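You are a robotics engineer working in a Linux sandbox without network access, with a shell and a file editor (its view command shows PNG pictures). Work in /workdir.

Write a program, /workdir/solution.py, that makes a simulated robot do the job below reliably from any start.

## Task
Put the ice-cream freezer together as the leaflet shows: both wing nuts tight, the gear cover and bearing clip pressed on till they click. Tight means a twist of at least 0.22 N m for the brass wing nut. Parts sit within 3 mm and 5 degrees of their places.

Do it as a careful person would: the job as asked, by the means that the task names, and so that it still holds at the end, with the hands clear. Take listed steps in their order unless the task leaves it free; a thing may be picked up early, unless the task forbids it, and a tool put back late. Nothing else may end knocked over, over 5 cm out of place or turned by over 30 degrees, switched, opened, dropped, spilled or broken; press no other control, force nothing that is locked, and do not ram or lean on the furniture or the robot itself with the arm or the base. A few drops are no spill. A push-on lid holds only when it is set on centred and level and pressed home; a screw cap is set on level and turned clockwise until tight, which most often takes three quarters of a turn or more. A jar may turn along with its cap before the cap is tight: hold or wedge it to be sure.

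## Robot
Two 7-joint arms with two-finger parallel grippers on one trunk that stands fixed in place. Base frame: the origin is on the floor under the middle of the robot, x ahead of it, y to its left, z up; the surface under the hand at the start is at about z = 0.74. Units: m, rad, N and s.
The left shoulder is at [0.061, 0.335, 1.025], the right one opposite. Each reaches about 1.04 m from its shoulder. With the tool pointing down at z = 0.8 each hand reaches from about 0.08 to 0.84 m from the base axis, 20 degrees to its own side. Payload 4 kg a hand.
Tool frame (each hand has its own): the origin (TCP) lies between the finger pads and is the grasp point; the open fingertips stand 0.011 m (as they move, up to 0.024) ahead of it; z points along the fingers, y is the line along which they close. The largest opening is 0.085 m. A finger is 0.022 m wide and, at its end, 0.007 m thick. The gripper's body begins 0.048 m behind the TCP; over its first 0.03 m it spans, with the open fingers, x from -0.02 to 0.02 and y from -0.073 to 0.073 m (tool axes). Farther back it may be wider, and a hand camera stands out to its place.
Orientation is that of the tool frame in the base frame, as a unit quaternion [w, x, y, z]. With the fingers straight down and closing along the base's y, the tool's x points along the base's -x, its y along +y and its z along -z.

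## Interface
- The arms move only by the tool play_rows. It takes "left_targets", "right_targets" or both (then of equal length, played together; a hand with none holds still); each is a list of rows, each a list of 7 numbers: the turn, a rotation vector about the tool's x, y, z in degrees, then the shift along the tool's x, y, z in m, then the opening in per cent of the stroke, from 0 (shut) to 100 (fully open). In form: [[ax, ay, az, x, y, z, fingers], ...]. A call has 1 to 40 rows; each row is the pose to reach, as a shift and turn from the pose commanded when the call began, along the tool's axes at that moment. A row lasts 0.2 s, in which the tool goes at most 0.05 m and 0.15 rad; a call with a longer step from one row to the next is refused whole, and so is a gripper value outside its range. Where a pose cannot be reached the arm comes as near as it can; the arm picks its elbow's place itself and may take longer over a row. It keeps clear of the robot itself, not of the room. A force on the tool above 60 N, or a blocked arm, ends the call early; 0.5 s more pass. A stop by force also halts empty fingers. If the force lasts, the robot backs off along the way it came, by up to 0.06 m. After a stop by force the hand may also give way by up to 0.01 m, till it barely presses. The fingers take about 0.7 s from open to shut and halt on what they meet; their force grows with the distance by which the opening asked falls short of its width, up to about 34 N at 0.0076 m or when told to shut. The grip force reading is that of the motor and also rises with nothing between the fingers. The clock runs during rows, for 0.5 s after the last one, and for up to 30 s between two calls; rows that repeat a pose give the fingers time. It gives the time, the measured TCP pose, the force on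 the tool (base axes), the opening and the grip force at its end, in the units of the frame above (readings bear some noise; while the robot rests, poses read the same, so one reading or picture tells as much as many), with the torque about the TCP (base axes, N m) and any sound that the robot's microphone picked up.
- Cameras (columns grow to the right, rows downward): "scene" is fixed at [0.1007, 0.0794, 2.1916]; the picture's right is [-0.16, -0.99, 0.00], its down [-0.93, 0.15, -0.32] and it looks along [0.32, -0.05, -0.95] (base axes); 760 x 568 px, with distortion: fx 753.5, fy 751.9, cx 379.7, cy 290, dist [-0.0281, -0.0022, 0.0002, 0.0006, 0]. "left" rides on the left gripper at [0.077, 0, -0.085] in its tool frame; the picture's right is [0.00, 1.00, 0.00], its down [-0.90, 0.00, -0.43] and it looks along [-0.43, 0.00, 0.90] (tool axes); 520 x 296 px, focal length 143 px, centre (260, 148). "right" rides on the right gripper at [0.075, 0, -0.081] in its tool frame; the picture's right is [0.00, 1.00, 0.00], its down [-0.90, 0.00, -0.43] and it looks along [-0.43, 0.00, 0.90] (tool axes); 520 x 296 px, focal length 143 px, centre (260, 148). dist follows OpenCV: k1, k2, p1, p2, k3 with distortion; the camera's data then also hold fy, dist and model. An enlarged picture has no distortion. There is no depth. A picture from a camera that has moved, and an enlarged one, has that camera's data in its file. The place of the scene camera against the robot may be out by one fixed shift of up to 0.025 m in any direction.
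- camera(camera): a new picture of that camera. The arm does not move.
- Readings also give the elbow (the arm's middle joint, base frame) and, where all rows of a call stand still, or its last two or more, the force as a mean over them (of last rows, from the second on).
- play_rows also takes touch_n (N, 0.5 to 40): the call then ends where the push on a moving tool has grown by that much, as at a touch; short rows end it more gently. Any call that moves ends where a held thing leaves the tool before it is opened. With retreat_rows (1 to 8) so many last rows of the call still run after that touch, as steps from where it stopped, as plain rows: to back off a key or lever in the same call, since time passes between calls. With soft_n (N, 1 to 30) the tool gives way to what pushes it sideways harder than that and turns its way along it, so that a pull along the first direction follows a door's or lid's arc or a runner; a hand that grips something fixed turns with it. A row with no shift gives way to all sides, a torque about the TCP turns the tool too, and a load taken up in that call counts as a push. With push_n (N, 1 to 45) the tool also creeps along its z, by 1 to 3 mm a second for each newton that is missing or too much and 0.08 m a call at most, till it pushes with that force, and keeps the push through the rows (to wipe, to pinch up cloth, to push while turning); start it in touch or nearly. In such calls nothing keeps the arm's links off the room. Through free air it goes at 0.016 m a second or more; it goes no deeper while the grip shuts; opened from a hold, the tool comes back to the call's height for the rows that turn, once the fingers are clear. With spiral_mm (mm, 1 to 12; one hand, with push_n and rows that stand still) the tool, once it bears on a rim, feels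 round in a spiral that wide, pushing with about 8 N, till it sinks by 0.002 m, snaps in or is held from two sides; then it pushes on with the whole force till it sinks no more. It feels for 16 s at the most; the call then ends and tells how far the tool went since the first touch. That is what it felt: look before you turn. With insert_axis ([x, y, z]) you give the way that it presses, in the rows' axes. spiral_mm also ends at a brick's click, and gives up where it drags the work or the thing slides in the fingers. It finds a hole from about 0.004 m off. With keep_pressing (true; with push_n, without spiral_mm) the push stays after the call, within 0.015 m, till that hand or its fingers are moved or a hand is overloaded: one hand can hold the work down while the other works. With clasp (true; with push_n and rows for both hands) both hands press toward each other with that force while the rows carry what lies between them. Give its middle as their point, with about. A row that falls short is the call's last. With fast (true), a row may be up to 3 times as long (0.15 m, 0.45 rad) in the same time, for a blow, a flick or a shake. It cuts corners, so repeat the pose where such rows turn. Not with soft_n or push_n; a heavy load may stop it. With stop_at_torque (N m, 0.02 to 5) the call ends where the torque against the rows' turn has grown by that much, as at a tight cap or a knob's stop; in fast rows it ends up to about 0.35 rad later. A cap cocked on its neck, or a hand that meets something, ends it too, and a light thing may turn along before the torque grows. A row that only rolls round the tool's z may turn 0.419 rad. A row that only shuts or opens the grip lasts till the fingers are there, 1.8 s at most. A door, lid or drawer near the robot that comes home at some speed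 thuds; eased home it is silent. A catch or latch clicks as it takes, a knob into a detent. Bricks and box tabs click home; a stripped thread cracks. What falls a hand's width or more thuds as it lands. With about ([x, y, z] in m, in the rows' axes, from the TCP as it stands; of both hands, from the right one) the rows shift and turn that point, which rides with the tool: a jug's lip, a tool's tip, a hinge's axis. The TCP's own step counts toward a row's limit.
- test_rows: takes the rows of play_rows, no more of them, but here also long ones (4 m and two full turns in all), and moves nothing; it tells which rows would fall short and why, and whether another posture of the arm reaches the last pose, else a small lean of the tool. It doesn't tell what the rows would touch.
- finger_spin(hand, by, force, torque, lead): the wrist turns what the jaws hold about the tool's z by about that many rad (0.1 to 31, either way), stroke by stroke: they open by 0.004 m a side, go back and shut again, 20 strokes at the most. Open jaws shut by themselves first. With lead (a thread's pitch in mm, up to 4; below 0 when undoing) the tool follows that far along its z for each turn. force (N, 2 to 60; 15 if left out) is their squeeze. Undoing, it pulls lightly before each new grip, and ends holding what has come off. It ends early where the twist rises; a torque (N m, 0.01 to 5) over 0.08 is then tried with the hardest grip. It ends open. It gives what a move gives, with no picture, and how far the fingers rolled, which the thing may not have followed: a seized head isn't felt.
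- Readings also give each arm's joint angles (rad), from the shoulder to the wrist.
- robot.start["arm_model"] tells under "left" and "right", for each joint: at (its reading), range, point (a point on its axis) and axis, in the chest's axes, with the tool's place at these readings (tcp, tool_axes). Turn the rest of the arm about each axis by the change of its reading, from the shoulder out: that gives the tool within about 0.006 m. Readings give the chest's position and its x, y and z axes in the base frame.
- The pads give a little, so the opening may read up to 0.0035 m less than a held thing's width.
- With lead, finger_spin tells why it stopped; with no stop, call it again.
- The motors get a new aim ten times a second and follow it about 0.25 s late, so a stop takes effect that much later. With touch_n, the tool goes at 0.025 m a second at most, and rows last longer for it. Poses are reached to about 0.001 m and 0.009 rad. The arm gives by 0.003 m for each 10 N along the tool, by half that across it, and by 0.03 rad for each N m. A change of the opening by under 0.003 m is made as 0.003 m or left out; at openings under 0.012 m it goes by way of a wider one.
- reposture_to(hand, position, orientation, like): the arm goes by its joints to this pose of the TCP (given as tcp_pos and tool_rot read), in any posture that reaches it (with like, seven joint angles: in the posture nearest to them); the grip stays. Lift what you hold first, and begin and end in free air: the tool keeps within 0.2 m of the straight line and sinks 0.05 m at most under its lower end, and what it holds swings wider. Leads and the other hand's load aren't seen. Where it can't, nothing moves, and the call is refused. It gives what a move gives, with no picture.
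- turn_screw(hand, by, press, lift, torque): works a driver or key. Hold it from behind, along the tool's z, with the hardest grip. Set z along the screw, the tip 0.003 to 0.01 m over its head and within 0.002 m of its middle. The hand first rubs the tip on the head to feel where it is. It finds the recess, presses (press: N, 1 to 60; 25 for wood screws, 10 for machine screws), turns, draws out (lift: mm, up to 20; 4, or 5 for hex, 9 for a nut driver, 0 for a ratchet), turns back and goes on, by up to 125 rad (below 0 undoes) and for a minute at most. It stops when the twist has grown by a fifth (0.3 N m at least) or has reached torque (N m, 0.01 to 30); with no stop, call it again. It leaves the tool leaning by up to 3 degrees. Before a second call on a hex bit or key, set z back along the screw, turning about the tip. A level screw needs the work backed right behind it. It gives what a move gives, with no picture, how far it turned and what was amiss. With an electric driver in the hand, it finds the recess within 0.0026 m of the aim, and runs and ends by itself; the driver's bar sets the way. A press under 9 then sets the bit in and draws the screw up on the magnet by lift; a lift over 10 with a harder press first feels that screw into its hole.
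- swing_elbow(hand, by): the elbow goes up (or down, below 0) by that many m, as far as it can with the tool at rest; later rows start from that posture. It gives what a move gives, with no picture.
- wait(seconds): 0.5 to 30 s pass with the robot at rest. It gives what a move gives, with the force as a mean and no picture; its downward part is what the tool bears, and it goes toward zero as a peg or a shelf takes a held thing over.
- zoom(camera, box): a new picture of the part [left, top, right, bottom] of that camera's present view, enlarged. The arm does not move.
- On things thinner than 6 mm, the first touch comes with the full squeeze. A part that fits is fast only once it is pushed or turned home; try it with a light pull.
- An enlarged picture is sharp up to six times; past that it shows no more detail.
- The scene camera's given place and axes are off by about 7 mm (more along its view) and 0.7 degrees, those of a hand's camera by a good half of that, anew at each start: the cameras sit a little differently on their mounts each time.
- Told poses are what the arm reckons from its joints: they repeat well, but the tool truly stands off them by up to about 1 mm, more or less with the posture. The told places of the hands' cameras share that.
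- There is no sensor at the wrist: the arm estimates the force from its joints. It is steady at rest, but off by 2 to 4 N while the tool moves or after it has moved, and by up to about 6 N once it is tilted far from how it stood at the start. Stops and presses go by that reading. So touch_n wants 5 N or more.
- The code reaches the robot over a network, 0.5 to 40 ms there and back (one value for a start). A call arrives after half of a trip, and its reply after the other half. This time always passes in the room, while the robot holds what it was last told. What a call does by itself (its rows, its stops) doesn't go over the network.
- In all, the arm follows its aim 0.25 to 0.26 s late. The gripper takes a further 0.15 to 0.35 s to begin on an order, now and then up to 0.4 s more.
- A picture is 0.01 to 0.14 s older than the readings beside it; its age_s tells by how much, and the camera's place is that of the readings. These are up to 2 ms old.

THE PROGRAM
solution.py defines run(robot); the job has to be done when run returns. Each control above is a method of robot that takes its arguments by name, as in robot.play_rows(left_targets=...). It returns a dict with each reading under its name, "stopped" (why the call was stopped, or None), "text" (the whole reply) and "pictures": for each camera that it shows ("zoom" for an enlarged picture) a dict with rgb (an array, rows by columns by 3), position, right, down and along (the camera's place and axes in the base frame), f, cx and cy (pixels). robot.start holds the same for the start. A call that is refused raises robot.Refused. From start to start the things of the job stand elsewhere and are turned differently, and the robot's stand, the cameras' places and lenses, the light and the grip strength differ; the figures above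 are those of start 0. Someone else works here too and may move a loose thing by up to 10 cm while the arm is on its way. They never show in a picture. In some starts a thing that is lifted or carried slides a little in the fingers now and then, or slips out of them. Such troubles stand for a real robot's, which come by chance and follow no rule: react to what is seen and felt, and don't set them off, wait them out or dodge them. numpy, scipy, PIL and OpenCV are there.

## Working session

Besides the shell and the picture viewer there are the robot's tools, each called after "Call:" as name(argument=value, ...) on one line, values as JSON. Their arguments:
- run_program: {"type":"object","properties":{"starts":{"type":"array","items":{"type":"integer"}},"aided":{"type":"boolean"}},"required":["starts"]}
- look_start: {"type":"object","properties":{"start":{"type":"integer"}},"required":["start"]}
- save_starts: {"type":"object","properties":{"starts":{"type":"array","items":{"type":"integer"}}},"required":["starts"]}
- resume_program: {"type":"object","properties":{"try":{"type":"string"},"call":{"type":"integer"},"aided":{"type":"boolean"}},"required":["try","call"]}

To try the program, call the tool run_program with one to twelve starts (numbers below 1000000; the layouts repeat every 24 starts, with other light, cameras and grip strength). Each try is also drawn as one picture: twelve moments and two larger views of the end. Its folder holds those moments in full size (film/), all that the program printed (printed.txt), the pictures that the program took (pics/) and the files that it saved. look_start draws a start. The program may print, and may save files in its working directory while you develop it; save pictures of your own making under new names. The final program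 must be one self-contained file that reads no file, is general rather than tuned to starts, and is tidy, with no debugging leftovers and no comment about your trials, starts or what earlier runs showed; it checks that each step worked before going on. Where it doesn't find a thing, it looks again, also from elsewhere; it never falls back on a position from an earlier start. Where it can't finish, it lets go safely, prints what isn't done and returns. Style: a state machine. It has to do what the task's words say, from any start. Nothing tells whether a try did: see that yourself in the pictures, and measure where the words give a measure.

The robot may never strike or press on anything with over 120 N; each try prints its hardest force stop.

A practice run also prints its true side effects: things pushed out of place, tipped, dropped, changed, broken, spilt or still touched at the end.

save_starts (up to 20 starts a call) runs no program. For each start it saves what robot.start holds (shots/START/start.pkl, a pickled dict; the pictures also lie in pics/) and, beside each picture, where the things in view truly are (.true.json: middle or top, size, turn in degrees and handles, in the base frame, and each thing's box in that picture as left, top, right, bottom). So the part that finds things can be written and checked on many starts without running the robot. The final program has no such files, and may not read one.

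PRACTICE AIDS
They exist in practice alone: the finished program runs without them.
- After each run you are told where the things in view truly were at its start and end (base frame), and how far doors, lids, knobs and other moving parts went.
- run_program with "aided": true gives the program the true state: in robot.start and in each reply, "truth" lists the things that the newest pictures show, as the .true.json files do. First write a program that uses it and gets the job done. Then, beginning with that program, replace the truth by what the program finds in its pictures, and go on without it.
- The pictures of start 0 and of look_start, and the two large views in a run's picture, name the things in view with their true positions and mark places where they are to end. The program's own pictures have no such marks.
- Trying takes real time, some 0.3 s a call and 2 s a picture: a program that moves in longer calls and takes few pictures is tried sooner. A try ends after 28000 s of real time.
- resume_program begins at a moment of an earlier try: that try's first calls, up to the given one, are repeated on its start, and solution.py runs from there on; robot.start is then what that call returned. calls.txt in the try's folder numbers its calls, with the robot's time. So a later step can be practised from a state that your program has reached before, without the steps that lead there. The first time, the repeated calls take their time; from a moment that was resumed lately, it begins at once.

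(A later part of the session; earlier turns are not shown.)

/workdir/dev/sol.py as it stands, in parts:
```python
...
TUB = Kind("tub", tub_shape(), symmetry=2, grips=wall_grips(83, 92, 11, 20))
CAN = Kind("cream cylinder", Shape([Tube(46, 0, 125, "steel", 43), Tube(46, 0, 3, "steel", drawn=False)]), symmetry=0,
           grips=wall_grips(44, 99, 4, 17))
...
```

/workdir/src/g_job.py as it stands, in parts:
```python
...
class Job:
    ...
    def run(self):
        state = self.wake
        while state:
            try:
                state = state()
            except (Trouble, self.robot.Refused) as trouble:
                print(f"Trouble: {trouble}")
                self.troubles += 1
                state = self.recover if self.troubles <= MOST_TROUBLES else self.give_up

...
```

```bash
cd /workdir; for s in 48 49 51 52 57 64; do echo "-- $s"; python dev/lg.py 014_start$s 0 1999 '!!|SUNK|SLIDE|^held' 110 | awk '{ $1=$1; printf "%s | ", $0 } END {print ""}' | sed 's/ cpu [0-9.]*//g; s/Trouble: //g; s/(0 0 0 0) //g; s/cream cylinder/can/g'; done
```

```text
-- 48
62 !! the can is not where it was | 108 held can true (-0 -0 -1) tilt 0 | 115 SUNK can True 0.2 off (-0.3 -0.1) | 135 held dasher true (1 -0 0) tilt 0 | 143 SUNK dasher True -0.1 off (0.9 0.1) | 165 held scraper true (0 0 -0) tilt 0 | 176 SUNK scraper True 0.3 off (0.4 -0.1) | 198 held scraper true (0 0 -0) tilt 0 | 209 SUNK scraper True 0.5 off (0.4 -0.1) | 229 held lid true (0 -1 -1) tilt 0 | 238 SUNK lid True -0.3 off (-0.4 -0.5) | 259 held spacer true (0 -0 -0) tilt 0 | 270 SUNK spacer True 0.1 off (0.1 0.1) | 290 held spacer true (1 -0 -0) tilt 0 | 300 SUNK spacer True -0.2 off (0.4 0.2) | 324 held gear frame true (1 -0 -1) tilt 0 | 334 SUNK gear frame True 0 off (-1.6 -3.3) | 355 held wing nut true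 (1 -0 -0) tilt 1 | 361 SUNK wing nut True -0.6 off (0.3 -0.6) | 499 held wing nut true (1 0 -1) tilt 1 | 505 SUNK wing nut True -0.7 off (-0.1 0.1) | 637 held crown gear true (-0 0 -0) tilt 0 | 645 SUNK crown gear True 0 off (0 -0.1) | 667 SLIDE crank (-1.9 0.8 -3.3 0.4 -3.8 0.8) true (-54 57 -198) tilt 89 | 674 SUNK crank True -2.3 off (-0.3 0.2) | 686 !! the fingers met something on their way down to the gear cover | 733 SLIDE gear cover (-0.7 -0.7 -3.3 -2.5 3.9 0) true (1) tilt 0 | 739 SUNK gear cover True -3.9 off (0 0.5) | 758 !! the gear cover does not click home | 805 held gear cover true (0 0 2) tilt 1 | 810 SUNK gear cover True -3.9 off (-0.3 -0.2) | 828 !! the gear cover does not click home | 873 held gear cover true (1 -0 1) tilt 1 | 878 SUNK gear cover True -3.0 off (-0.2 0.3) | 897 !! the gear cover does not click home | 937 !! the left arm could not reach its goal | 941 SLIDE gear cover (1.7 -1.2 -3.0 -2.4 -3.0 0) true (0 -1 -5) tilt 7 | 948 SUNK gear cover True -4.2 off (-0.2 0.5) | 991 !! the fingers did not close on the gear cover | 1030 !! the fingers did not close on the gear cover | 1033 !! Not done: gear cover, bearing clip | 1033 !! left 2 t 1642.0 | 
-- 49
62 held can true (0 1 -1) tilt 0 | 69 SUNK can True 0.2 off (0.4 0.3) | 89 held dasher true (-0 0 -0) tilt 0 | 97 SUNK dasher True 0.2 off (0.1 -0.4) | 117 held scraper true (-0 0 1) tilt 1 | 128 SUNK scraper True -0.3 off (0.5 -0.3) | 148 held scraper true (-1 -2 -0) tilt 1 | 160 SUNK scraper True 0.7 off (-0.1 -0.2) | 180 held lid true (0 -1 -0) tilt 0 | 189 SUNK lid True -0.1 off (0.4 0.1) | 209 held spacer true (1) tilt 0 | 220 SUNK spacer True 0.2 off (-0.1 0.3) | 240 held spacer true (1 -0 -0) tilt 0 | 252 SUNK spacer True 0.1 off (0 0.1) | 276 held gear frame true (0 -1 -1) tilt 0 | 286 SUNK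 gear frame True -1.1 off (-0.8 -0.7) | 307 held wing nut true (1 -0 1) tilt 1 | 314 SUNK wing nut True -1.5 off (-0.9 0) | 458 held wing nut true (1 0 -0) tilt 1 | 464 SUNK wing nut True -0.5 off (0.3 -0.3) | 600 !! the wing nut is not on its stud | 766 !! the right arm could not reach its goal | 799 !! the right arm could not reach its goal | 832 !! the right arm could not reach its goal | 865 !! the right arm could not reach its goal | 900 !! the right arm could not reach its goal | 935 !! the right arm could not reach its goal | 972 !! the fingers met something on their way down to the crown gear | 976 !! Not done: crown gear, crank, gear cover, bearing clip | 976 !! left 4 t 1521.7 | 
-- 51
62 held can true (0 -1 -1) tilt 1 | 69 SUNK can True -0.1 off (0 0.3) | 89 SLIDE dasher (0.9 -0.1 -2.6 -0.1 0.2 1.9) true (0 -1 -4) tilt 0 | 97 SUNK dasher True 1.0 off (0.5 0.5) | 117 held scraper true (0 -2 1) tilt 1 | 129 SUNK scraper True 0.3 off (0.1 -0.3) | 149 SLIDE scraper (0 0.5 -2.8 0.2 3.3 -0.1) true (0 -1 -3) tilt 3 | 161 SUNK scraper True 0.5 off (0.4 0.2) | 177 !! the left arm was stopped: the held thing left the tool | 219 !! the left arm was stopped: the held thing left the tool | 265 held lid true (-0 -1 1) tilt 0 | 274 SUNK lid True -0.3 off (-0.1 -0.3) | 295 held spacer true (1 -0 -0) tilt 0 | 307 SUNK spacer True -0.1 off (0.2 -0.3) | 329 held spacer true (1 -1 0) tilt 0 | 340 SUNK spacer True -0.1 off (0 0.3) | 363 held gear frame true (1 1 0) tilt 0 | 373 SUNK gear frame True -0.3 off (0.1 0) | 393 held wing nut true (1 0 -1) tilt 0 | 400 SUNK wing nut True 0 off (-1.2 -1.0) | 538 held wing nut true (1 -0 -5) tilt 1 | 544 SUNK wing nut True 2.3 off (9.1 -5.0) | 679 !! the fingers met something on their way down to the crown gear | 716 !! the fingers met something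 on their way down to the crown gear | 754 !! the fingers met something on their way down to the crown gear | 791 !! the fingers met something on their way down to the crown gear | 828 !! the fingers met something on their way down to the crown gear | 866 !! the fingers met something on their way down to the crown gear | 903 !! the fingers met something on their way down to the crown gear | 907 !! Not done: crown gear, crank, gear cover, bearing clip | 907 !! left 4 t 1454.8 | 
-- 52
62 held can true (0 -0 -0) tilt 0 | 69 SUNK can True -0.1 off (0 -0.3) | 75 !! the can is not in its place | 120 SLIDE can (-1.6 -1.8 -1.3 -1.2 0.4 -0.1) true (-1 -0 -2) tilt 2 | 127 SUNK can True -0.9 off (0.2 0.3) | 148 held dasher true (1 -1 -0) tilt 0 | 156 SUNK dasher True 0.7 off (0.6 -0.3) | 172 !! the left arm was stopped: the held thing left the tool | 219 held scraper true (0 0 1) tilt 1 | 227 SUNK scraper True 0 off (1.1 -0.1) | 233 !! the scraper was not found | 263 !! the scraper was not found | 294 !! the scraper was not found | 325 !! the scraper was not found | 356 !! the scraper was not found | 387 !! the scraper was not found | 418 !! the scraper was not found | 421 !! Not done: scraper, lid, spacer, spacer, gear frame, wing nut, wing nut, crown gear, crank, gear cover, bear | 421 !! left 11 t 774.0 | 
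-- 57
62 held can true (1 1 -1) tilt 0 | 69 SUNK can True 0 off (0.3 0.4) | 90 held dasher true (1 0 -0) tilt 0 | 98 SUNK dasher True 0.1 off (0.4 0.5) | 104 !! the scraper was not found | 150 held scraper true (1 1 0) tilt 1 | 162 SUNK scraper True 0.3 off (0.1 0) | 182 held scraper true (0 -1 -0) tilt 1 | 193 SUNK scraper True 0.5 off (0.2 -0.5) | 213 held lid true (-0 1 -1) tilt 0 | 222 SUNK lid True 0 off (-0.1 -0.3) | 242 held spacer true (2 1 1) tilt 0 | 252 SUNK spacer True -0.7 off (7.5 2.2) | 269 !! the tub is not where it was | 271 SLIDE spacer (0.5 0.1 -0.5 0.4 -1.3 0) true (0 1 0) tilt 1 | 276 SUNK spacer True -0.4 off (0 -0.7) | 322 held spacer true (1 1 -0) tilt 0 | 333 SUNK spacer True 0.5 off (0.2 -0.2) | 356 held gear frame true (1 1 -0) tilt 0 | 367 SUNK gear frame True 0.3 off (0.2 -0.8) | 388 held wing nut true (1 0 -0) tilt 0 | 395 SUNK wing nut True -0.8 off (-2.2 0.4) | 531 held wing nut true (-0 1 -1) tilt 1 | 537 SUNK wing nut True -0.7 off (-0.1 0.3) | 669 held crown gear true (0 1 -1) tilt 0 | 677 SUNK crown gear True 0 off (0.6 0.5) | 697 held crank true (49 -61 -198) tilt 89 | 704 SUNK crank True -1.1 off (-0.2 0.3) | 725 SLIDE gear cover (0.3 0.1 -2.9 0.7 -0.9 -0.1) true (0 1 -0) tilt 0 | 730 SUNK gear cover True -3.2 off (0.2 -0.1) | 748 !! the gear cover does not click home | 792 held gear cover true (0 -0 1) tilt 1 | 798 SUNK gear cover True -2.6 off (-0.3 0) | 814 !! the gear cover does not click home | 860 held gear cover true (0 0 1) tilt 0 | 866 SUNK gear cover True -1.8 off (-0.1 0.5) | 882 !! the gear cover does not click home | 928 SLIDE gear cover (-0.6 -0.8 -3.2 -1.1 1.0 0) true (-0 -0 -0) tilt 0 | 933 SUNK gear cover True -3.2 off (-0.4 0.3) | 949 !! the gear cover does not click home | 994 held gear cover true (0 1 2) tilt 1 |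 1000 SUNK gear cover True -2.7 off (-0.5 0.4) | 1016 !! the gear cover does not click home | 1062 held gear cover true (-0 -1 1) tilt 0 | 1068 SUNK gear cover True -1.8 off (-0.2 0.2) | 1084 !! the gear cover does not click home | 1130 held gear cover true (0 -0 -0) tilt 1 | 1136 SUNK gear cover True -0.8 off (0.9 0.7) | 1153 !! the gear cover does not click home | 1156 !! Not done: gear cover, bearing clip | 1156 !! left 2 t 1776.5 | 
-- 64
76 held can true (1 -0 -1) tilt 0 | 83 SUNK can True 0.1 off (0.2 -0.2) | 91 !! the dasher is not where it was | 137 held dasher true (1 -1 -0) tilt 0 | 145 SUNK dasher True 0.2 off (0.3 -0.3) | 165 held scraper true (1 -1 -0) tilt 0 | 176 SUNK scraper True 0.5 off (0.1 -0.4) | 196 held scraper true (0 -1 -0) tilt 0 | 207 SUNK scraper True 0.7 off (0.2 -0.3) | 213 !! the scraper is not in its place | 243 !! the scraper was not found | 274 !! the scraper was not found | 305 !! the scraper was not found | 336 !! the scraper was not found | 367 !! the scraper was not found | 398 !! the scraper was not found | 401 !! Not done: scraper, lid, spacer, spacer, gear frame, wing nut, wing nut, crown gear, crank, gear cover, bear | 401 !! left 11 t 731.8 | 
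```

```bash
cd /workdir; python dev/lg.py 014_start49 314 345 . 150 | grep -v '^[0-9]* r 2r' | head -40; echo ...; python dev/lg.py 014_start49 346 420 'FIT' 120; python dev/lg.py 014_start49 405 445 . 150
```

```text
314 l 2r t (598.9 128.0 932.7 -14.9 -0.1 -0.1) e(-0.9 0 2.5) F(-2 -1 0) Tz0.02 w41.6 J72,2,1339 TOUCH
314 SUNK wing nut True -1.5 off (-0.9 0)
314 == release wing nut
315 l 2r  (598.9 128.0 932.6 -14.9 -0.1 -0.1) e(0 0 -0.1) F(-2 -0 -0) Tz0.03 w56.4 J72,2,1339  
316 l 4r  (598.7 127.7 967.0 -14.9 -0.1 -0.1) e(-0.2 -0.3 0.1) F(-2 -1 -0) Tz-0.04 w56.4 J77,2,1346  
316 == run_down wing nut
317 l 7r  (598.4 128.6 962.9 0.3 -0.3 -0.2) e(0.1 0.6 -0.6) F(-2 -0 -1) Tz-0.05 w56.4 J77,-12,1345  
318 FIT#89 wing nut [93] share 0.82 d(0 0 -0.3 0 0 0.9) (598.3 128.0 905.2 -104.8) TRUE (599 128 906) yaw 75 tilt 0
319 l 2r  (598.5 128.4 962.8 35.2 -0.1 -0.4) e(0.1 -0.2 -0.1) F(-2 -1 0) Tz-0.03 w56.4 J82,-34,1318  
320 l 8r t (598.2 127.9 940.3 35.0 0 0.1) e(-0.1 -0.1 0.1) F(-1 -1 -1) Tz0.03 w56.4 J79,-34,1312  
321 l 2r  (598.2 128.0 940.3 35.0 0 0.1) e(0 0.1 0) F(-1 -1 -1) Tz0.02 w38.4 J79,-34,1312  
322 l 8r  (598.8 127.4 940.3 -131.5 -0.1 0) e(0.6 -0.6 0.6) F(0 -3 -1) Tz-0.07 w38.8 J81,87,1294  
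323 l 2r  (597.8 128.0 940.3 -131.0 -0.1 0) e(-1.0 0.6 0) F(-1 -2 -2) Tz-0.02 w55.5 J81,86,1295  
324 FIT#90 wing nut [94] share 0.80 d(-0.1 2.0 0.7 0 0 -2.6) (600.1 128.9 905.4 -69.1) TRUE (599 128 906) yaw -70 tilt 0
325 l 9r  (598.1 128.0 940.7 71.0 -0.2 0.1) e(0.3 0 0.4) F(-1 0 -1) Tz0.01 w55.5 J84,-64,1286  
326 l 1r t (600.1 128.6 939.3 70.8 -0.2 0.3) e(0 -0.3 -1.1) F(-2 -1 -0) Tz0.00 w56.0 J84,-63,1284  
327 l 2r  (599.8 128.4 939.8 70.7 0.1 0.1) e(-0.3 -0.2 0.5) F(-2 -0 -0) Tz0.02 w38.0 J84,-63,1285  
328 l 9r  (600.5 129.2 939.2 -131.3 -0.1 -0.2) e(0.7 0.8 0.1) F(-1 -1 -0) Tz0.10 w38.0 J89,79,1250  
329 l 2r  (600.4 128.8 939.1 -131.2 -0.1 -0.2) e(-0.1 -0.4 -0.1) F(-3 -2 -1) Tz0.03 w56.0 J89,79,1250  
330 FIT#91 wing nut [95] share 0.81 d(0.3 0.1 -0.3 0 0 -6.2) (600.3 128.6 904.5 -72.5) TRUE (599 128 905) yaw 107 tilt 0
331 l 9r  (599.6 128.6 939.0 67.8 0.1 0.1) e(-0.8 -0.2 -0.1) F(-3 -1 -0) Tz-0.01 w56.0 J92,-54,1246  
332 l 1r t (600.7 128.8 939.6 67.0 0.2 0.3) e(0.4 0.2 0.1) F(-2 -1 -1) Tz-0.04 w56.0 J92,-54,1246  
333 l 2r  (600.7 128.8 939.6 67.0 0.2 0.1) e(0 0 0) F(-2 -0 -1) Tz-0.03 w38.0 J92,-54,1246  
334 l 9r  (601.3 130.6 939.1 -131.2 0 -0.1) e(0.6 1.8 0.2) F(-2) Tz0.02 w38.0 J90,78,1242  
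335 l 2r  (601.1 129.1 938.7 -131.2 0 -0.1) e(-0.2 -1.5 -0.4) F(-2 0 -1) Tz-0.02 w56.0 J90,78,1242  
336 FIT#92 wing nut [96] share 0.80 d(-0.1 0.1 0 0 0 -3.5) (600.4 128.7 903.9 -69.8) TRUE (599 128 905) yaw -70 tilt 0
337 l 9r  (601.1 128.6 938.7 70.5 -0.2 0.1) e(0 -0.5 0) F(-1 -1 -1) Tz0.12 w56.0 J92,-57,1244  
338 l 1r t (600.8 129.1 938.8 70.0 0.3 -0.1) e(0.4 0.4 -0.1) F(-3 -0 -1) Tz0.03 w56.0 J92,-56,1246  
339 l 2r  (600.7 129.2 939.0 70.0 0.3 -0.1) e(-0.1 0.1 0.2) F(-2 -0 -1) Tz0.04 w38.0 J92,-56,1246  
340 l 9r  (601.1 130.1 938.7 -130.8 0 0.1) e(0.4 0.9 0.4) F(-0) Tz-0.01 w38.4 J90,78,1243  
341 l 2r  (599.9 129.1 938.9 -130.8 0 0.1) e(-1.2 -1.0 0.2) F(-1 -1 0) Tz-0.11 w56.4 J90,77,1244  
342 FIT#93 wing nut [97] share 0.80 d(-0.2 -0.2 0 0 0 -6.0) (600.1 128.8 903.3 -71.8) TRUE (599 128 904) yaw 108 tilt 0
343 l 9r  (600.0 129.9 938.3 68.1 0.3 -0.2) e(0.1 0.8 -0.6) F(-2 -1 -1) Tz0.14 w56.4 J91,-54,1248  
344 l 1r t (600.0 128.0 938.1 68.1 -0.2 0) e(-0.1 -0.8 -0.2) F(-2 -1 -1) Tz0.10 w56.4 J91,-55,1246  
345 l 2r  (600.0 128.0 938.1 68.1 -0.2 0) e(0 0 0) F(-2 -1 -1) Tz0.10 w38.4 J91,-55,1246  
...
348 FIT#94 wing nut [98] share 0.81 d(0.2 -0.1 -0.1 0 0 -4.1) (600.1 128.6 902.6 -70.0) TRUE (599 128 903) yaw -70 tilt 0
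354 FIT#95 wing nut [99] share 0.81 d(0.1 1.6 0 0 0 -2.9) (601.6 129.2 901.9 -68.6) TRUE (601 128 903) yaw 111 tilt 0
360 FIT#96 wing nut [100] share 0.80 d(0.3 -0.3 0 0 0 -7.0) (601.4 128.8 901.3 -72.6) TRUE (601 128 902) yaw -73 tilt 0
366 FIT#97 wing nut [101] share 0.81 d(0 0.2 0.2 0 0 -7.3) (601.6 128.9 900.8 -72.9) TRUE (601 128 902) yaw 107 tilt 0
372 FIT#98 wing nut [102] share 0.82 d(-1.0 0.3 -0.4 0 0 -11.3) (600.7 129.4 900.0 -24.9) TRUE (601 128 901) yaw -25 tilt 0
378 FIT#99 wing nut [103] share 0.80 d(0.9 0.5 0.4 0 0 -1.8) (601.5 128.8 900.2 -67.7) TRUE (601 128 901) yaw -68 tilt 0
384 FIT#100 wing nut [104] share 0.82 d(-1.3 0.5 -0.3 0 0 -7.5) (600.3 129.5 899.4 -15.7) TRUE (601 128 900) yaw 164 tilt 0
390 FIT#101 wing nut [105] share 0.80 d(0.9 0.9 0.6 0 0 -6.9) (601.5 129.1 899.8 -72.7) TRUE (601 128 900) yaw 107 tilt 0
396 FIT#102 wing nut [106] share 0.83 d(-1.2 0.1 -0.5 0 0 -10.2) (600.3 129.4 898.8 -23.1) TRUE (601 128 900) yaw -23 tilt 0
402 FIT#103 wing nut [107] share 0.81 d(1.2 0.7 0.7 0 0 -3.5) (601.4 128.7 899.2 -69.6) TRUE (601 128 900) yaw -70 tilt 0
408 FIT#104 wing nut [108] share 0.83 d(-0.9 0.4 -0.5 0 0 -8.2) (600.6 129.2 898.3 -18.0) TRUE (601 128 899) yaw 162 tilt 0
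414 FIT#105 wing nut [109] share 0.80 d(0.6 0.7 0.4 0 0 -5.1) (601.5 129.0 898.5 -71.1) TRUE (601 128 899) yaw 108 tilt 0
420 FIT#106 wing nut [110] share 0.83 d(-0.5 0.5 0.2 0 0 0.8) (600.8 129.0 898.2 47.4) TRUE (601 129 899) yaw 47 tilt 0
405 l 2r  (601.2 129.0 934.8 70.4 0.1 0.5) e(0.1 -0.3 0.1) F(-1 -1 -0) Tz0.12 w37.6 J101,-52,1191  
406 l 19r {stop_at_torque: 0.45} (601.2 129.1 933.4 -74.8 0.3 -0.5) e(0 0.1 -0.9) F(-4 -1 -1) Tz-0.04 w38.0 J89,87,1254  
407 l 2r  (601.7 128.3 934.5 -74.8 0.2 0) e(0.5 -0.8 1.1) F(-1 -0 0) Tz-0.10 w56.0 J89,87,1255  
408 FIT#104 wing nut [108] share 0.83 d(-0.9 0.4 -0.5 0 0 -8.2) (600.6 129.2 898.3 -18.0) TRUE (601 128 899) yaw 162 tilt 0
409 l 1r  (601.6 128.1 934.5 -57.9 0.2 0) e(-0.1 -0.2 0) F(-1 -0 -0) Tz0.06 w56.0 J92,72,1240  
410 l 1r t (600.3 129.6 932.6 -58.2 0.2 -0.1) e(-0.3 0.4 -0.7) F(-1 -0 -0) Tz0.07 w56.0 J91,72,1240  
411 l 2r  (600.4 129.7 932.7 -58.2 -0.2 -0.3) e(0.1 0.1 0.1) F(-1 -1 -0) Tz0.10 w38.0 J91,73,1242  
412 l 10r {stop_at_torque: 0.45} (601.5 129.2 932.3 -131.0 -0.1 0.3) e(1.1 -0.5 -0.1) F(1 -3 -0) Tz-0.03 w38.4 J85,140,1276  
413 l 2r  (600.6 130.5 932.3 -131.0 -0.5 -0.1) e(-0.9 1.3 0) F(-2 -1 -1) Tz-0.10 w56.4 J85,140,1275  
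414 FIT#105 wing nut [109] share 0.80 d(0.6 0.7 0.4 0 0 -5.1) (601.5 129.0 898.5 -71.1) TRUE (601 128 899) yaw 108 tilt 0
415 l 9r  (600.1 129.2 932.4 69.2 0.2 -0.1) e(-0.5 -1.3 0.1) F(-2 0 -0) Tz-0.03 w56.4 J102,-50,1183  
416 l 1r t (602.2 129.6 933.4 69.1 -0.2 0.1) e(0.7 0.6 -0.1) F(-2 -2 -1) Tz-0.01 w56.4 J101,-50,1187  
417 l 2r  (602.1 129.7 933.4 68.6 -0.3 0.1) e(-0.1 0.1 0) F(-2 -1 0) Tz0.02 w38.4 J101,-50,1188  
418 l 19r {stop_at_torque: 0.45} (601.6 128.8 933.4 -18.4 -0.1 -0.2) e(-0.5 -0.9 0.5) F(-3 0 -1) Tz0.16 w40.0 J94,34,1228 the torque grew by the amount as
419 l 2r  (601.7 127.7 933.3 -18.9 0 -0.2) e(0.1 -1.1 -0.1) F(-3 0 -1) Tz-0.01 w56.8 J94,34,1228  
420 FIT#106 wing nut [110] share 0.83 d(-0.5 0.5 0.2 0 0 0.8) (600.8 129.0 898.2 47.4) TRUE (601 129 899) yaw 47 tilt 0
421 l 2r  (601.7 128.1 933.1 7.6 -0.2 -0.1) e(0 0.4 -0.2) F(-2 -2 -2) Tz0.06 w56.8 J97,10,1211  
422 l 1r t (600.8 129.5 933.6 7.6 0.4 -0.1) e(0 0.5 0.3) F(-2 -1 -1) Tz0.05 w56.8 J97,10,1211  
423 l 2r  (601.0 129.4 933.6 7.5 0.4 -0.1) e(0.2 -0.1 0) F(-2 -2 -1) Tz0.04 w37.6 J97,10,1211  
424 l 18r {stop_at_torque: 0.45} (600.9 129.1 932.9 -131.1 0 -0.1) e(-0.1 -0.3 -0.2) F(-2 -1 -1) Tz0.04 w38.4 J85,141,1272  
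425 l 2r  (600.9 129.1 933.0 -131.1 0 -0.1) e(0 0 0.1) F(-2 -1 -1) Tz0.06 w56.4 J86,141,1272  
426 FIT#107 wing nut [111] share 0.47 d(-0.2 0.2 0.7 0 0 -13.3) (600.9 129.3 898.5 -79.4) TRUE (600 129 899) yaw 48 tilt 0
426 FIT#108 wing nut [111] share 0.84 d(-0.4 0.3 0.4 0 0 114.4) (601.0 129.5 898.2 48.3) TRUE (600 129 899) yaw 48 tilt 0
426 == tighten wing nut
427 l 8r  (600.3 128.9 933.1 33.8 0 -0.1) e(-0.6 -0.2 0.1) F(-1 -1 -1) Tz-0.15 w56.4 J100,-15,1195  
428 l 1r t (601.1 129.9 933.9 33.1 0.1 -0.1) e(0.1 0.4 -0.3) F(-2 -1 -0) Tz-0.08 w56.4 J100,-15,1196  
429 l 2r  (601.1 129.8 933.9 33.1 -0.2 0.3) e(0 -0.1 0) F(-2) Tz-0.05 w28.4 J100,-15,1195  
430 l 2r  (601.6 129.4 934.5 13.0 0 -0.1) e(0.5 -0.4 0.6) F(-3 -1 -1) Tz0.13 w28.4 J98,5,1204  
431 l 1r  (601.7 129.2 934.0 10.0 0 -0.1) e(0.1 -0.2 -0.5) F(-2 -3 0) Tz0.02 w28.4 J98,8,1205  
432 l 1r  (601.3 129.4 933.9 6.9 0 -0.1) e(-0.4 0.2 -0.1) F(-3 -0 0) Tz0.04 w28.4 J98,11,1207  
433 l 1r  (601.3 129.5 934.4 4.1 0 -0.1) e(0 0.1 0.5) F(-2 -2 0) Tz0.01 w28.4 J98,14,1205  
434 l 1r  (601.0 129.8 934.4 1.8 0.1 0) e(-0.3 0.3 0) F(-1 -1 -0) Tz0.40 w27.6 J98,16,1207  
435 l 1r  (601.1 129.8 934.4 -0.8 0.1 0) e(0.1 0 0) F(-1 -1 -0) Tz0.56 w28.1 J98,18,1208  
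436 l 1r  (601.4 129.8 934.4 -4.0 0 -0.1) e(0.3 0 0) F(-1 -2 -0) Tz0.81 w28.1 J97,21,1211  
437 l 2r  (601.6 129.6 934.3 -5.0 0 -0.1) e(0.2 -0.2 -0.1) F(-2 -2 -1) Tz0.22 w56.0 J97,22,1211  
438 FIT#109 wing nut [112] share 0.83 d(-1.6 0.7 -0.7 0 0 -5.9) (599.3 128.7 897.6 42.4) TRUE (601 129 899) yaw 42 tilt 0
438 == check wing nut
439 l 4r  (601.2 129.2 975.6 -5.0 0 -0.1) e(-0.4 -0.4 -0.4) F(-1 -1 -1) Tz0.03 w60.0 J101,20,1229  
441 l 4r  (522.4 135.5 986.2 -5.0 0.2 0.1) e(0.2 0.3 0.2) F(-2 -1 -1) Tz0.01 w60.0 J99,27,1255  
442 FIT#110 wing nut [113, 114] share 0.84 d(1.5 0 -0.8 0.4 -1.5 -0.3) (600.3 129.0 898.5 42.1 -1.5 0.4) TRUE (601 129 899) yaw 42 tilt 0
442 == choose wing nut
442 PLAN right  wing nut cost 0.5 (764.0 -379.5 767.9 -13.1 -5.0 0) -> (595.6 -71.1 934.9 29.4 -5.0 0) cpu 0
442 == approach wing nut
443 l 14r  (400.1 449.9 1080.7 0.1 -0.3 0.1) e(0.1 -0.1 0.7) F(-2 -0 0) Tz-0.08 w60.0 J94,61,1373  
444 r 22r  (763.7 -378.3 800.6 -13.4 -5.1 0.2) e(-0.3 1.2 -0.8) F(0) Tz0.02 w56.4 J67,-5,1206  
445 FIT#111 wing nut [115] share 0.86 d(-0.5 0.5 0 0) (765.3 -380.3 740.0 76.9) TRUE (766 -381 740) yaw -103 tilt 0
```

```bash
cd /workdir; grep -ho "'heard': [^}]*" runs/014*/log.txt | sort | uniq -c; python dev/lg.py 014_start49 466 765 'FIT.*(nut|tub)|==|!!' 125 | sed 's/ tilt 0//; s/wing nut/nut/; s/share //' | grep -v "== " | head -60
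```

```text
      9 'heard': 'pop'
     10 'heard': 'snap'
      1 'heard': 'thud'
      1 'heard': 'thud', 'stopped in row 12 (left hand)': 'the held thing left the tool; the commanded pose is now the measured one'
      1 'heard': 'thud', 'stopped in row 25 (left hand)': 'the held thing left the tool; the commanded pose is now the measured one'
      1 'heard': 'thud', 'stopped in row 9 (left hand)': 'the held thing left the tool; the commanded pose is now the measured one'
468 FIT#118 nut [121] 0.86 d(0.3 0 -0.9 0 0 -0.3) (592.7 -69.2 905.6 116.7) TRUE (594 -69 906) yaw -63
474 FIT#119 nut [122] 0.84 d(0.2 1.6 -0.2 0 0 -9.0) (593.5 -67.8 904.9 -27.5) TRUE (594 -69 906) yaw 152
480 FIT#120 nut [123] 0.84 d(0 -0.2 -0.1 0 0 -3.9) (593.4 -67.9 904.2 -22.6) TRUE (594 -69 905) yaw -23
486 FIT#121 nut [124] 0.84 d(0 0.1 0.1 0 0 -5.8) (593.4 -67.9 903.7 -24.3) TRUE (594 -69 905) yaw 155
492 FIT#122 nut [125] 0.84 d(-0.1 -0.1 0 0 0 -3.2) (593.2 -68.0 903.1 -21.8) TRUE (594 -69 904) yaw -22
498 FIT#123 nut [126] 0.83 d(0 0.1 -0.2 0 0 -6.0) (593.3 -67.9 902.2 -24.3) TRUE (594 -69 903) yaw 155
504 FIT#124 nut [127] 0.83 d(0.2 -0.1 0.4 0 0 -3.6) (593.4 -68.0 902.0 -22.1) TRUE (594 -69 903) yaw -23
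510 FIT#125 nut [128] 0.84 d(-0.3 0.1 -0.1 0 0 -3.3) (593.2 -67.8 901.3 -21.9) TRUE (594 -69 902) yaw 158
516 FIT#126 nut [129] 0.84 d(-0.2 0.1 -0.3 0 0 -6.0) (593.0 -67.7 900.3 -24.4) TRUE (594 -69 902) yaw -25
522 FIT#127 nut [130] 0.86 d(-0.6 -0.9 1.3 0 0 -9.6) (593.1 -68.8 901.1 26.0) TRUE (594 -69 901) yaw -155
528 FIT#128 nut [131] 0.83 d(0 0.5 -0.5 0 0 -12.4) (593.3 -68.3 900.4 -31.2) TRUE (593 -69 901) yaw 148
534 FIT#129 nut [132] 0.85 d(-0.8 -0.3 0.4 0 0 -3.0) (592.7 -68.9 900.4 25.6) TRUE (593 -69 900) yaw 25
540 FIT#130 nut [133] 0.84 d(0.3 0.8 -0.8 0 0 -5.7) (593.2 -68.2 899.4 -24.5) TRUE (593 -69 900) yaw -25
546 FIT#131 nut [134] 0.85 d(-0.8 -0.4 0.7 0 0 -4.7) (592.8 -69.0 899.6 30.6) TRUE (593 -69 900) yaw -150
552 FIT#132 nut [135] 0.85 d(0.4 0.6 -0.3 0 0 -2.1) (593.5 -68.5 899.1 -20.8) TRUE (594 -69 900) yaw 159
558 FIT#133 nut [136] 0.86 d(-0.7 0 0.5 0 0 -5.3) (592.9 -68.9 899.2 33.5) TRUE (594 -69 899) yaw 33
564 FIT#134 nut [137] 0.84 d(0.3 0.5 -0.4 0 0 -2.5) (593.4 -68.6 898.6 -21.2) TRUE (594 -69 899) yaw -21
570 FIT#135 nut [138] 0.60 d(-0.4 1.8 0.8 0 0 -17.1) (592.0 -67.4 898.9 21.4) TRUE (592 -68 899) yaw -80
576 FIT#136 nut [139] 0.58 d(0 0.8 -1.0 0 0 1.4) (592.2 -66.6 897.8 -17.0) TRUE (592 -68 899) yaw -80
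582 FIT#137 nut [140] 0.49 d(0.2 -1.1 0.9 0 0 1.1) (593.1 -67.3 898.2 43.8) TRUE (570 -72 899) yaw -94
582 FIT#138 nut [140] 0.57 d(-0.6 -2.2 -0.1 0 0 132.9) (593.3 -68.7 897.3 175.7) TRUE (570 -72 899) yaw -94
600 FIT#139 nut [141] 0.34 d(0 2.8 -2.5 0 0 -4.7) (593.1 -71.5 894.8 171.0) TRUE (565 -73 899) yaw -96
600 FIT#140 nut [141] 0.42 d(2.4 2.2 -3.0 0 0 97.4) (590.7 -70.7 894.3 -86.9) TRUE (565 -73 899) yaw -96
600 !! Trouble: the nut is not on its stud
632 FIT#141 tub [147, 154, 153] 0.29 d(0.8 1.0 0 0 0 -2.6) (597.8 29.2 740.0 -95.1) TRUE (589 23 740) yaw -104
632 FIT#142 tub [147, 154, 153] 0.74 d(0 0 0 0) (589.2 23.4 740.0 -103.8) TRUE (589 23 740) yaw -104
632 FIT#148 nut [154, 147, 155] 0.51 d(0.9 0.5 0 0 0 1.0) (565.4 -73.1 897.3 165.4) TRUE (565 -73 899) yaw -96
634 FIT#149 nut [156] 0.55 d(1.4 -0.2 1.0 0 0 3.5) (564.1 -72.6 898.2 168.9) TRUE (565 -73 899) yaw -96
640 FIT#150 nut [157] 0.61 d(0 0.2 0.1 0 0 -6.2) (563.9 -72.4 897.9 42.8) TRUE (565 -73 899) yaw -96
646 FIT#151 nut [158] 0.61 d(0.4 1.2 -0.4 0 0 8.3) (564.2 -71.2 897.2 13.5) TRUE (565 -73 899) yaw -96
664 FIT#152 nut [159] 0.63 d(-0.5 -0.8 0.3 0 0 2.5) (563.9 -72.1 897.6 16.1) TRUE (565 -73 899) yaw -93
682 FIT#153 nut [160] 0.64 d(-1.0 0.8 -0.5 0 0 5.8) (562.7 -71.6 897.1 21.8) TRUE (564 -73 899) yaw -91
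700 FIT#154 nut [161] 0.65 d(-1.0 -0.2 0.8 0 0 -13.8) (561.8 -72.1 897.9 8.1) TRUE (563 -73 899) yaw -92
718 FIT#155 nut [162] 0.62 d(1.0 -0.9 0.3 0 0 2.8) (562.9 -72.9 898.2 10.8) TRUE (563 -74 899) yaw -90
720 FIT#156 nut [163] 0.52 d(-0.5 -0.4 0.1 0 0 -5.2) (562.6 -73.4 898.3 5.6) TRUE (563 -74 899) yaw -90
720 FIT#157 nut [163] 0.85 d(-0.2 -0.5 0.6 0 0 79.2) (562.8 -73.5 898.8 90.1) TRUE (563 -74 899) yaw -90
726 FIT#158 nut [164] 0.62 d(-3.5 1.7 0 0 0 -6.9) (560.1 -70.8 898.4 -24.7) TRUE (563 -74 899) yaw -96
732 FIT#159 nut [165] 0.55 d(-2.2 0 -1.1 0 0 -8.0) (558.3 -72.1 896.8 26.7) TRUE (541 -71 899) yaw -106
732 FIT#160 nut [165] 0.57 d(-4.0 0.1 1.2 0 0 108.3) (556.7 -73.0 899.1 143.1) TRUE (541 -71 899) yaw -106
750 FIT#161 nut [166] 0.47 d(-0.2 1.6 4.3 0 0 -10.5) (555.8 -74.4 903.5 132.5) TRUE (557 -80 899) yaw -99
750 FIT#162 nut [166] 0.84 d(-4.2 5.9 0 0 0 118.5) (556.4 -80.2 899.1 -98.5) TRUE (557 -80 899) yaw -99
761 FIT#163 nut [167] 0.83 d(0 -0.8 -0.9 0 0 -9.6) (555.7 -80.1 898.3 -108.1) TRUE (557 -80 899) yaw -108
765 FIT#164 nut [168, 169] 0.55 d(-1.2 -1.0 -1.1 2.0 2.1 0.3) (565.0 -71.4 898.2 -107.8 2.1 2.0) TRUE (557 -80 899) ya
```

```bash
cd /workdir; python dev/lg.py 014_start57 236 270 . 160 | grep -v '2r  ' | cut -c1-175 | head -50
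```

```text
236 FIT#72 spacer [78] share 0.72 d(-0.3 -0.2 0 0) (730.9 150.6 740.0 0) TRUE (732 151 740) yaw 23 tilt 0
236 == lift spacer
237 l 6r  (731.3 151.0 794.7 -14.6 0 -0.3) e(-0.1 0.4 0.3) F(-2 0 2) Tz-0.26 w30.8 J77,7,1179  
237 == aim spacer
238 l 15r  (569.0 53.6 963.6 -21.9 -0.2 0) e(-1.5 -0.7 -0.8) F(-0 -2 1) Tz-0.15 w30.8 J77,2,1342  
239 FIT#73 tub [79] share 0.69 d(1.1 -1.0 0 0) (627.1 -70.6 740.0 -97.1) TRUE (629 -69 740) yaw -97 tilt 0
240 FIT#74 tub [80] share 0.80 d(-0.1 0.1 0 0) (627.2 -70.5 740.0 -97.1) TRUE (629 -69 740) yaw -97 tilt 0
240 == insert spacer
241 l 5r  (640.6 28.4 961.7 -21.9 0 -0.4) e(0.6 0.6 -0.7) F(-1 -2 1) Tz-0.16 w30.8 J90,1,1270  
242 FIT#75 spacer [81] share 0.80 d(0 0 0 0 -0.1 0) (640.1 28.4 932.3 -7.3) TRUE (642 29 933) yaw 16 tilt 0
242 FIT#76 spacer [81] share 0.81 d(0.3 -0.1 0.2 -0.3 -0.5 0) (640.3 28.3 932.5 -7.3 -0.4 -0.3) TRUE (642 29 933) yaw 16 tilt 0
242 held spacer (0 0 0 0) true (2 1 1) tilt 0 cpu 0.3
244 l 1r t (639.9 27.7 953.4 -21.9 0 -0.5) e(-0.1 -0.1 0) F(-0 -2 3) Tz-0.13 w30.8 J89,1,1271  
245 l 3r t (640.4 27.3 947.9 -21.9 0 -0.5) e(0.4 -0.5 -0.5) F(-2 -1 1) Tz-0.01 w30.8 J88,1,1270  
246 l 6r t (640.2 28.5 941.0 -21.4 0 -0.4) e(0.2 0.7 0.6) F(-1 -2 2) Tz-0.14 w30.8 J87,1,1269  
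247 l 1r t (640.1 28.2 936.7 -21.7 -0.1 0) e(0.1 0.4 0.3) F(-1 -1 4) Tz-0.25 w30.8 J86,1,1269  
248 l 3r t (640.1 28.1 931.5 -21.7) e(0.1 0.3 0.1) F(-2 1 2) Tz-0.08 w30.8 J85,1,1268  
249 l 6r t (639.8 28.5 927.0 -21.6 -0.1 -0.5) e(-0.2 0.7 3.6) F(-4 1 4) Tz-0.16 w30.8 J84,1,1269 TOUCH
250 l 3r t (640.0 28.5 926.7 -21.6 -0.2 -0.2) e(0 0.7 3.3) F(-6 4 8) Tz-0.17 w30.8 J84,1,1268  
251 l 3r {push_n: 10, spiral_mm: 4} (648.9 32.2 893.7 -21.4 -0.4 -0.3) e(8.9 3.7 -33.0) F(-2 7 10) Tz-0.24 w30.1 J80,1,1257  {went: [0.0086, 0.0036, -0.0003]}
252 l 7r t (647.5 30.0 893.7 -21.6 -0.4 -0.4) e(7.5 2.2 -3.1) F(-1 -3 1) Tz-0.10 w30.1 J80,1,1258 TOUCH
252 SUNK spacer True -0.7 off (7.5 2.2)
252 == release spacer
254 l 4r  (648.3 30.4 930.5 -21.4 -0.4 -0.4) e(0.7 0.2 0.1) F(-2 -1 2) Tz-0.13 w46.8 J85,1,1264  
254 == check spacer
255 l 4r  (647.8 30.9 960.0 -21.4 -0.4 -0.4) e(-0.5 0.5 0) F(-0 -3 2) Tz-0.18 w59.6 J90,-0,1267  
257 l 4r  (569.9 52.5 969.9 -21.4 -0.4 -0.4) e(0.2 -0.3 -0.1) F(0 -2 1) Tz-0.05 w59.6 J78,1,1344  
258 FIT#77 spacer [82, 83] share 0.27 d(-2.4 0.2 -1.6 0.7 -1.6 -3.7) (637.1 28.3 863.4 -10.8 -1.6 0.8) TRUE (648 31 865) yaw 21 tilt 0
258 == choose spacer
258 PLAN left  spacer cost 3.1 (482.6 -78.3 771.6 0 -30.0 0) -> (605.7 -161.9 896.6 -37.1 -30.0 0) cpu 1.3
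258 == approach spacer
259 l 15r  (482.3 -77.9 805.4 0 -29.9 0.1) e(-0.3 0.4 -0.6) F(-2 -2 2) Tz-0.23 w46.8 J21,-55,1298  
260 FIT#78 spacer [84] share 0.75 d(-0.7 0.4 0 0) (493.5 -78.0 740.0 0) TRUE (494 -78 740) yaw 85 tilt 0
262 FIT#79 spacer [85] share 0.70 d(-0.2 -0.1 0 0) (493.3 -78.1 740.0 0) TRUE (494 -78 740) yaw 85 tilt 0
262 == grasp spacer
263 l 5r t (482.2 -78.6 779.3 0.3 -30.2 -0.3) e(0.5 -0.5 -0.3) F(-2 -2 1) Tz0.12 w46.8 J17,-56,1282  
264 l 3r t (481.6 -77.6 771.2 -0.2 -30.0 -0.1) e(-0.1 0.5 -0.4) F(-1 -2 2) Tz0.04 w46.8 J17,-56,1277  
266 FIT#80 spacer [86] share 0.61 d(0.7 0.3 0 0 0 -5.5) (494.0 -77.8 740.0 -5.5) TRUE (495 -77 740) yaw 87 tilt 0
266 == lift spacer
267 l 6r  (481.6 -78.0 796.8 -0.2 -30.0 -0.1) e(0.1 -0.3 0.6) F(-2 -2 0) Tz-0.19 w30.1 J20,-55,1294  
267 == aim spacer
268 l 15r  (590.7 -155.8 966.5 -31.8 -30.0 0) e(0.2 0 0.3) F(-3 -1 1) Tz-0.05 w30.1 J40,-10,1343  
269 FIT#81 tub [87] share 0.32 d(-3.8 -3.0 0 0 0 -6.6) (624.7 -66.4 740.0 -103.7) TRUE (612 -62 740) yaw -111 tilt 0
269 !! Trouble: the tub is not where it was
269 == recover spacer
269 == put_back spacer
270 l 14r  (481.2 -77.6 805.9 -0.3 -29.9 0) e(-0.3 0.1 -0.3) F(-2 -2 2) Tz-0.17 w30.1 J21,-55,1300  
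```

```bash
cd /workdir; python dev/lg.py 014_start57 712 748 . 170 | cut -c1-190 | head -60; grep -n "snap\|'pop'" runs/014_start57/log.txt runs/014_start48/log.txt | cut -c1-200 | sed -E 's/runs.014_//; s/.log.txt:[0-9]+//; s/ e\([^)]*\)//; s/.insert_axis[^]]*\]//' | head -8
```

```text
712 l 30r  (801.9 -10.0 809.6 -30.2 -24.8 0.1) e(-1.1 -0.2 -1.7) F(0 -1 1) Tz0.15 w34.0 J56,28,1157  
713 FIT#181 gear cover [189] share 0.55 d(-0.3 1.2 0 0 0 -6.3) (807.1 -11.1 740.0 -6.3) TRUE (808 -11 740) yaw -175 tilt 0
714 l 3r  (803.2 -7.9 804.9 -36.4 -25.4 0.1) e(0.2 0.2 -0.4) F(-2 0 2) Tz-0.12 w34.0 J56,36,1158  
715 FIT#182 gear cover [190] share 0.55 d(0 0 0 0) (807.1 -11.1 740.0 -6.3) TRUE (808 -11 740) yaw -175 tilt 0
715 == grasp gear cover
716 l 4r t (802.8 -8.4 789.3 -36.6 -24.9 0.2) e(-0.2 -0.3 0) F(-2 0 3) Tz0.08 w34.0 J55,36,1149  
717 l 3r t (803.2 -8.1 781.2 -35.8 -24.7 -0.3) e(0.2 0 -0.1) F(-1 0 2) Tz0.10 w34.0 J55,35,1144  
718 l 2r  (803.1 -8.0 781.2 -35.8 -24.7 -0.3) e(-0.1 0.1 0) F(-1 0 1) Tz0.01 w18.0 J55,35,1144  
719 FIT#183 gear cover [191] share 0.49 d(-0.1 -0.1 0 0 0 6.7) (807.0 -11.2 740.0 0.3) TRUE (808 -11 740) yaw -175 tilt 0
719 == lift gear cover
720 l 6r  (803.0 -7.9 806.7 -35.8 -24.7 -0.3) e(-0.1 0.1 0.5) F(-2 0 -2) Tz-0.09 w18.0 J57,34,1157  
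720 == aim gear cover
721 l 16r  (581.9 -38.6 992.1 -41.0 -24.7 -0.2) e(-0.7 0.6 -0.1) F(-2 -1 -1) Tz-0.01 w18.0 J55,38,1357  
722 FIT#184 tub [192] share 0.78 d(0.5 -0.3 0 0 0 -0.3) (612.2 -62.3 740.0 -109.6) TRUE (612 -62 740) yaw -109 tilt 0
723 FIT#185 gear frame [193] share 0.75 d(0.4 -0.1 0 0 0 -0.1) (611.2 -62.4 891.0 -109.9) TRUE (612 -62 891) yaw -109 tilt 0
723 == insert gear cover
724 l 3r  (608.1 -59.3 992.4 -41.0 -24.7 -0.2) e(0.5 -0.4 -0.8) F(-3 -1 1) Tz-0.06 w18.0 J59,36,1335  
725 FIT#186 gear cover [194] share 0.58 d(0 0 -0.1 0.1 0.1 0) (611.7 -62.8 951.1 -4.8 0.1 0.1) TRUE (612 -62 951) yaw -180 tilt 0
725 FIT#187 gear cover [194] share 0.68 d(0.2 0.2 -2.9 0.7 -0.9 -0.1) (612.0 -62.7 948.3 -5.0 -0.9 0.7) TRUE (612 -62 951) yaw -180 tilt 0
725 SLIDE gear cover (0.3 0.1 -2.9 0.7 -0.9 -0.1) true (0 1 -0) tilt 0 cpu 0.9
726 l 2r  (608.6 -58.1 990.9 -40.5 -24.4 -1.5) e(0.5 0.5 0.8) F(-3 0 -1) Tz0.07 w18.0 J59,36,1335  
727 l 1r t (607.6 -58.7 986.7 -40.5 -24.4 -1.5) e(-0.5 -0.1 -0.4) F(-4 -1 0) Tz0.09 w18.0 J59,36,1334  
728 l 2r t (608.5 -58.3 981.9 -40.5 -24.4 -1.5) e(0.4 0.3 -0.2) F(-2 -2 2) Tz0.05 w18.0 J58,37,1333  
729 l 6r t (607.8 -58.6 974.6 -40.5 -24.4 -1.5) e(-0.3 0 0.5) F(-2 -2 2) Tz0.00 w18.0 J57,37,1332  
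730 l 5r t (608.3 -58.7 968.9 -40.6 -24.5 -1.3) e(0.2 -0.1 0.8) F(-2 0 3) Tz0.06 w18.0 J56,38,1331  
730 SUNK gear cover True -3.2 off (0.2 -0.1)
730 == press gear cover
731 l 12r {push_n: 20} (608.2 -58.5 968.2 -40.6 -25.2 -1.4) e(-0.1 0.2 -0.7) F(-7 3 20) Tz0.02 w18.0 J55,39,1332  
732 l 2r  (608.0 -58.9 967.7 -40.2 -24.1 -1.0) e(-0.2 -0.4 -13.2) F(-3 -2 3) Tz0.01 w33.7 J56,37,1330  
733 l 4r  (608.4 -58.6 996.5 -40.2 -24.0 -1.2) e(0.4 0.3 -1.2) F(-3 -1 -0) Tz0.01 w33.7 J60,34,1337  
734 l 2r  (603.5 -55.7 989.0 -40.2 -24.0 -1.2) e(-0.7 0.1 0.4) F(-3 1 1) Tz0.06 w0 J58,35,1339  
735 l 13r t (603.8 -55.7 981.1 -40.2 -24.4 -1.2) e(-0.4 0.1 10.5) F(-3 0 2) Tz0.01 w0 J57,36,1338 TOUCH
737 l 12r {push_n: 28} (603.7 -55.4 979.5 -40.3 -25.1 -1.3) e(-0.2 0.5 -1.6) F(-12 6 28) Tz-0.12 w0 J55,37,1341  {heard: snap}
738 l 2r  (605.6 -56.8 984.9 -40.3 -23.0 -1.4) e(1.4 -1.0 -21.5) F(-1 -1 1) Tz-0.02 w0 J59,34,1336  
739 l 10r t (603.9 -56.5 980.2 -40.0 -23.7 -1.0) e(-0.3 -0.7 9.6) F(-1 -0 2) Tz-0.13 w0 J57,34,1338 TOUCH
741 l 12r {push_n: 36} (604.5 -56.0 979.8 -39.8 -25.2 -1.3) e(-0.2 0.2 -0.4) F(-13 7 37) Tz0.04 w0 J54,36,1342  
742 l 2r  (604.7 -57.0 984.1 -40.5 -22.8 -1.3) e(0.5 -1.2 -28.3) F(-3 -1 0) Tz-0.01 w0 J59,33,1338  
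743 l 2r  (604.6 -55.8 988.5 -40.1 -24.0 -1.0) e(0.4 0 -0.1) F(-2 -1 1) Tz-0.11 w0 J57,34,1342  
744 l 12r t (604.6 -55.9 979.9 -40.1 -24.0 -1.0) e(0.4 -0.1 9.3) F(-3 -0 2) Tz-0.10 w0 J56,34,1340 TOUCH
746 l 12r {push_n: 44} (604.5 -55.2 979.6 -40.5 -25.8 -1.6) e(-0.2 0.3 -0.3) F(-16 8 45) Tz-0.07 w0 J53,36,1346  
747 l 3r  (606.2 -56.6 994.8 -40.5 -24.1 -1.2) e(1.7 -1.4 -34.0) F(-2 -1 1) Tz0.24 w0 J58,33,1345  
748 l 2r  (603.9 -55.2 999.1 -40.3 -25.6 -1.7) e(-0.6 0 -0.5) F(-2 -1 2) Tz-0.15 w0 J56,34,1352  
748 !! Trouble: the gear cover does not click home
748 == recover gear cover
start57:[737 1184.5]   l 12r {'push_n': 28, } (603.7 -55.4 979.5 -40.3 -25.1 -1.3) F(-12 6 28) Tz-0.12 w0.0 J55,
start57:[787 1253.5]   r 6r  (611.4 -61.3 987.7 23.1 -0.7 -0.6) F(-1 1 -2) Tz0.01 w18.0 J101,-30,1230  {'heard': 'pop'}
start57:[805 1277.2]   r 12r {'push_n': 28, } (611.5 -62.0 979.2 25.7 -0.7 0.5) F(-4 -1 27) Tz0.09 w0.0 J99,-28,122
start57:[855 1347.8]   r 6r  (612.4 -60.9 989.8 25.5 -0.8 -0.2) F(-2 1 -2) Tz-0.04 w18.0 J101,-28,1229  {'heard': 'pop'}
start57:[873 1372.1]   r 12r {'push_n': 28, } (611.5 -62.8 979.1 25.7 -0.8 -0.4) F(-3 -2 28) Tz0.12 w0.0 J99,-28,1
start57:[923 1441.3]   r 6r  (611.8 -62.7 991.0 22.4 -0.4 -0.3) F(1 -0 -2) Tz0.00 w18.0 J102,-30,1230  {'heard': 'pop'}
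start57:[940 1464.9]   r 12r {'push_n': 28, } (610.2 -62.4 979.2 25.9 -2.3 0.1) F(-4 -2 29) Tz0.18 w0.0 J97,-29,123
start57:[989 1534.0]   r 6r  (611.4 -62.9 988.6 24.2 -0.8 -0.3) F(-0 0 -1) Tz0.11 w18.0 J102,-29,1227  {'heard': 'pop'}
```

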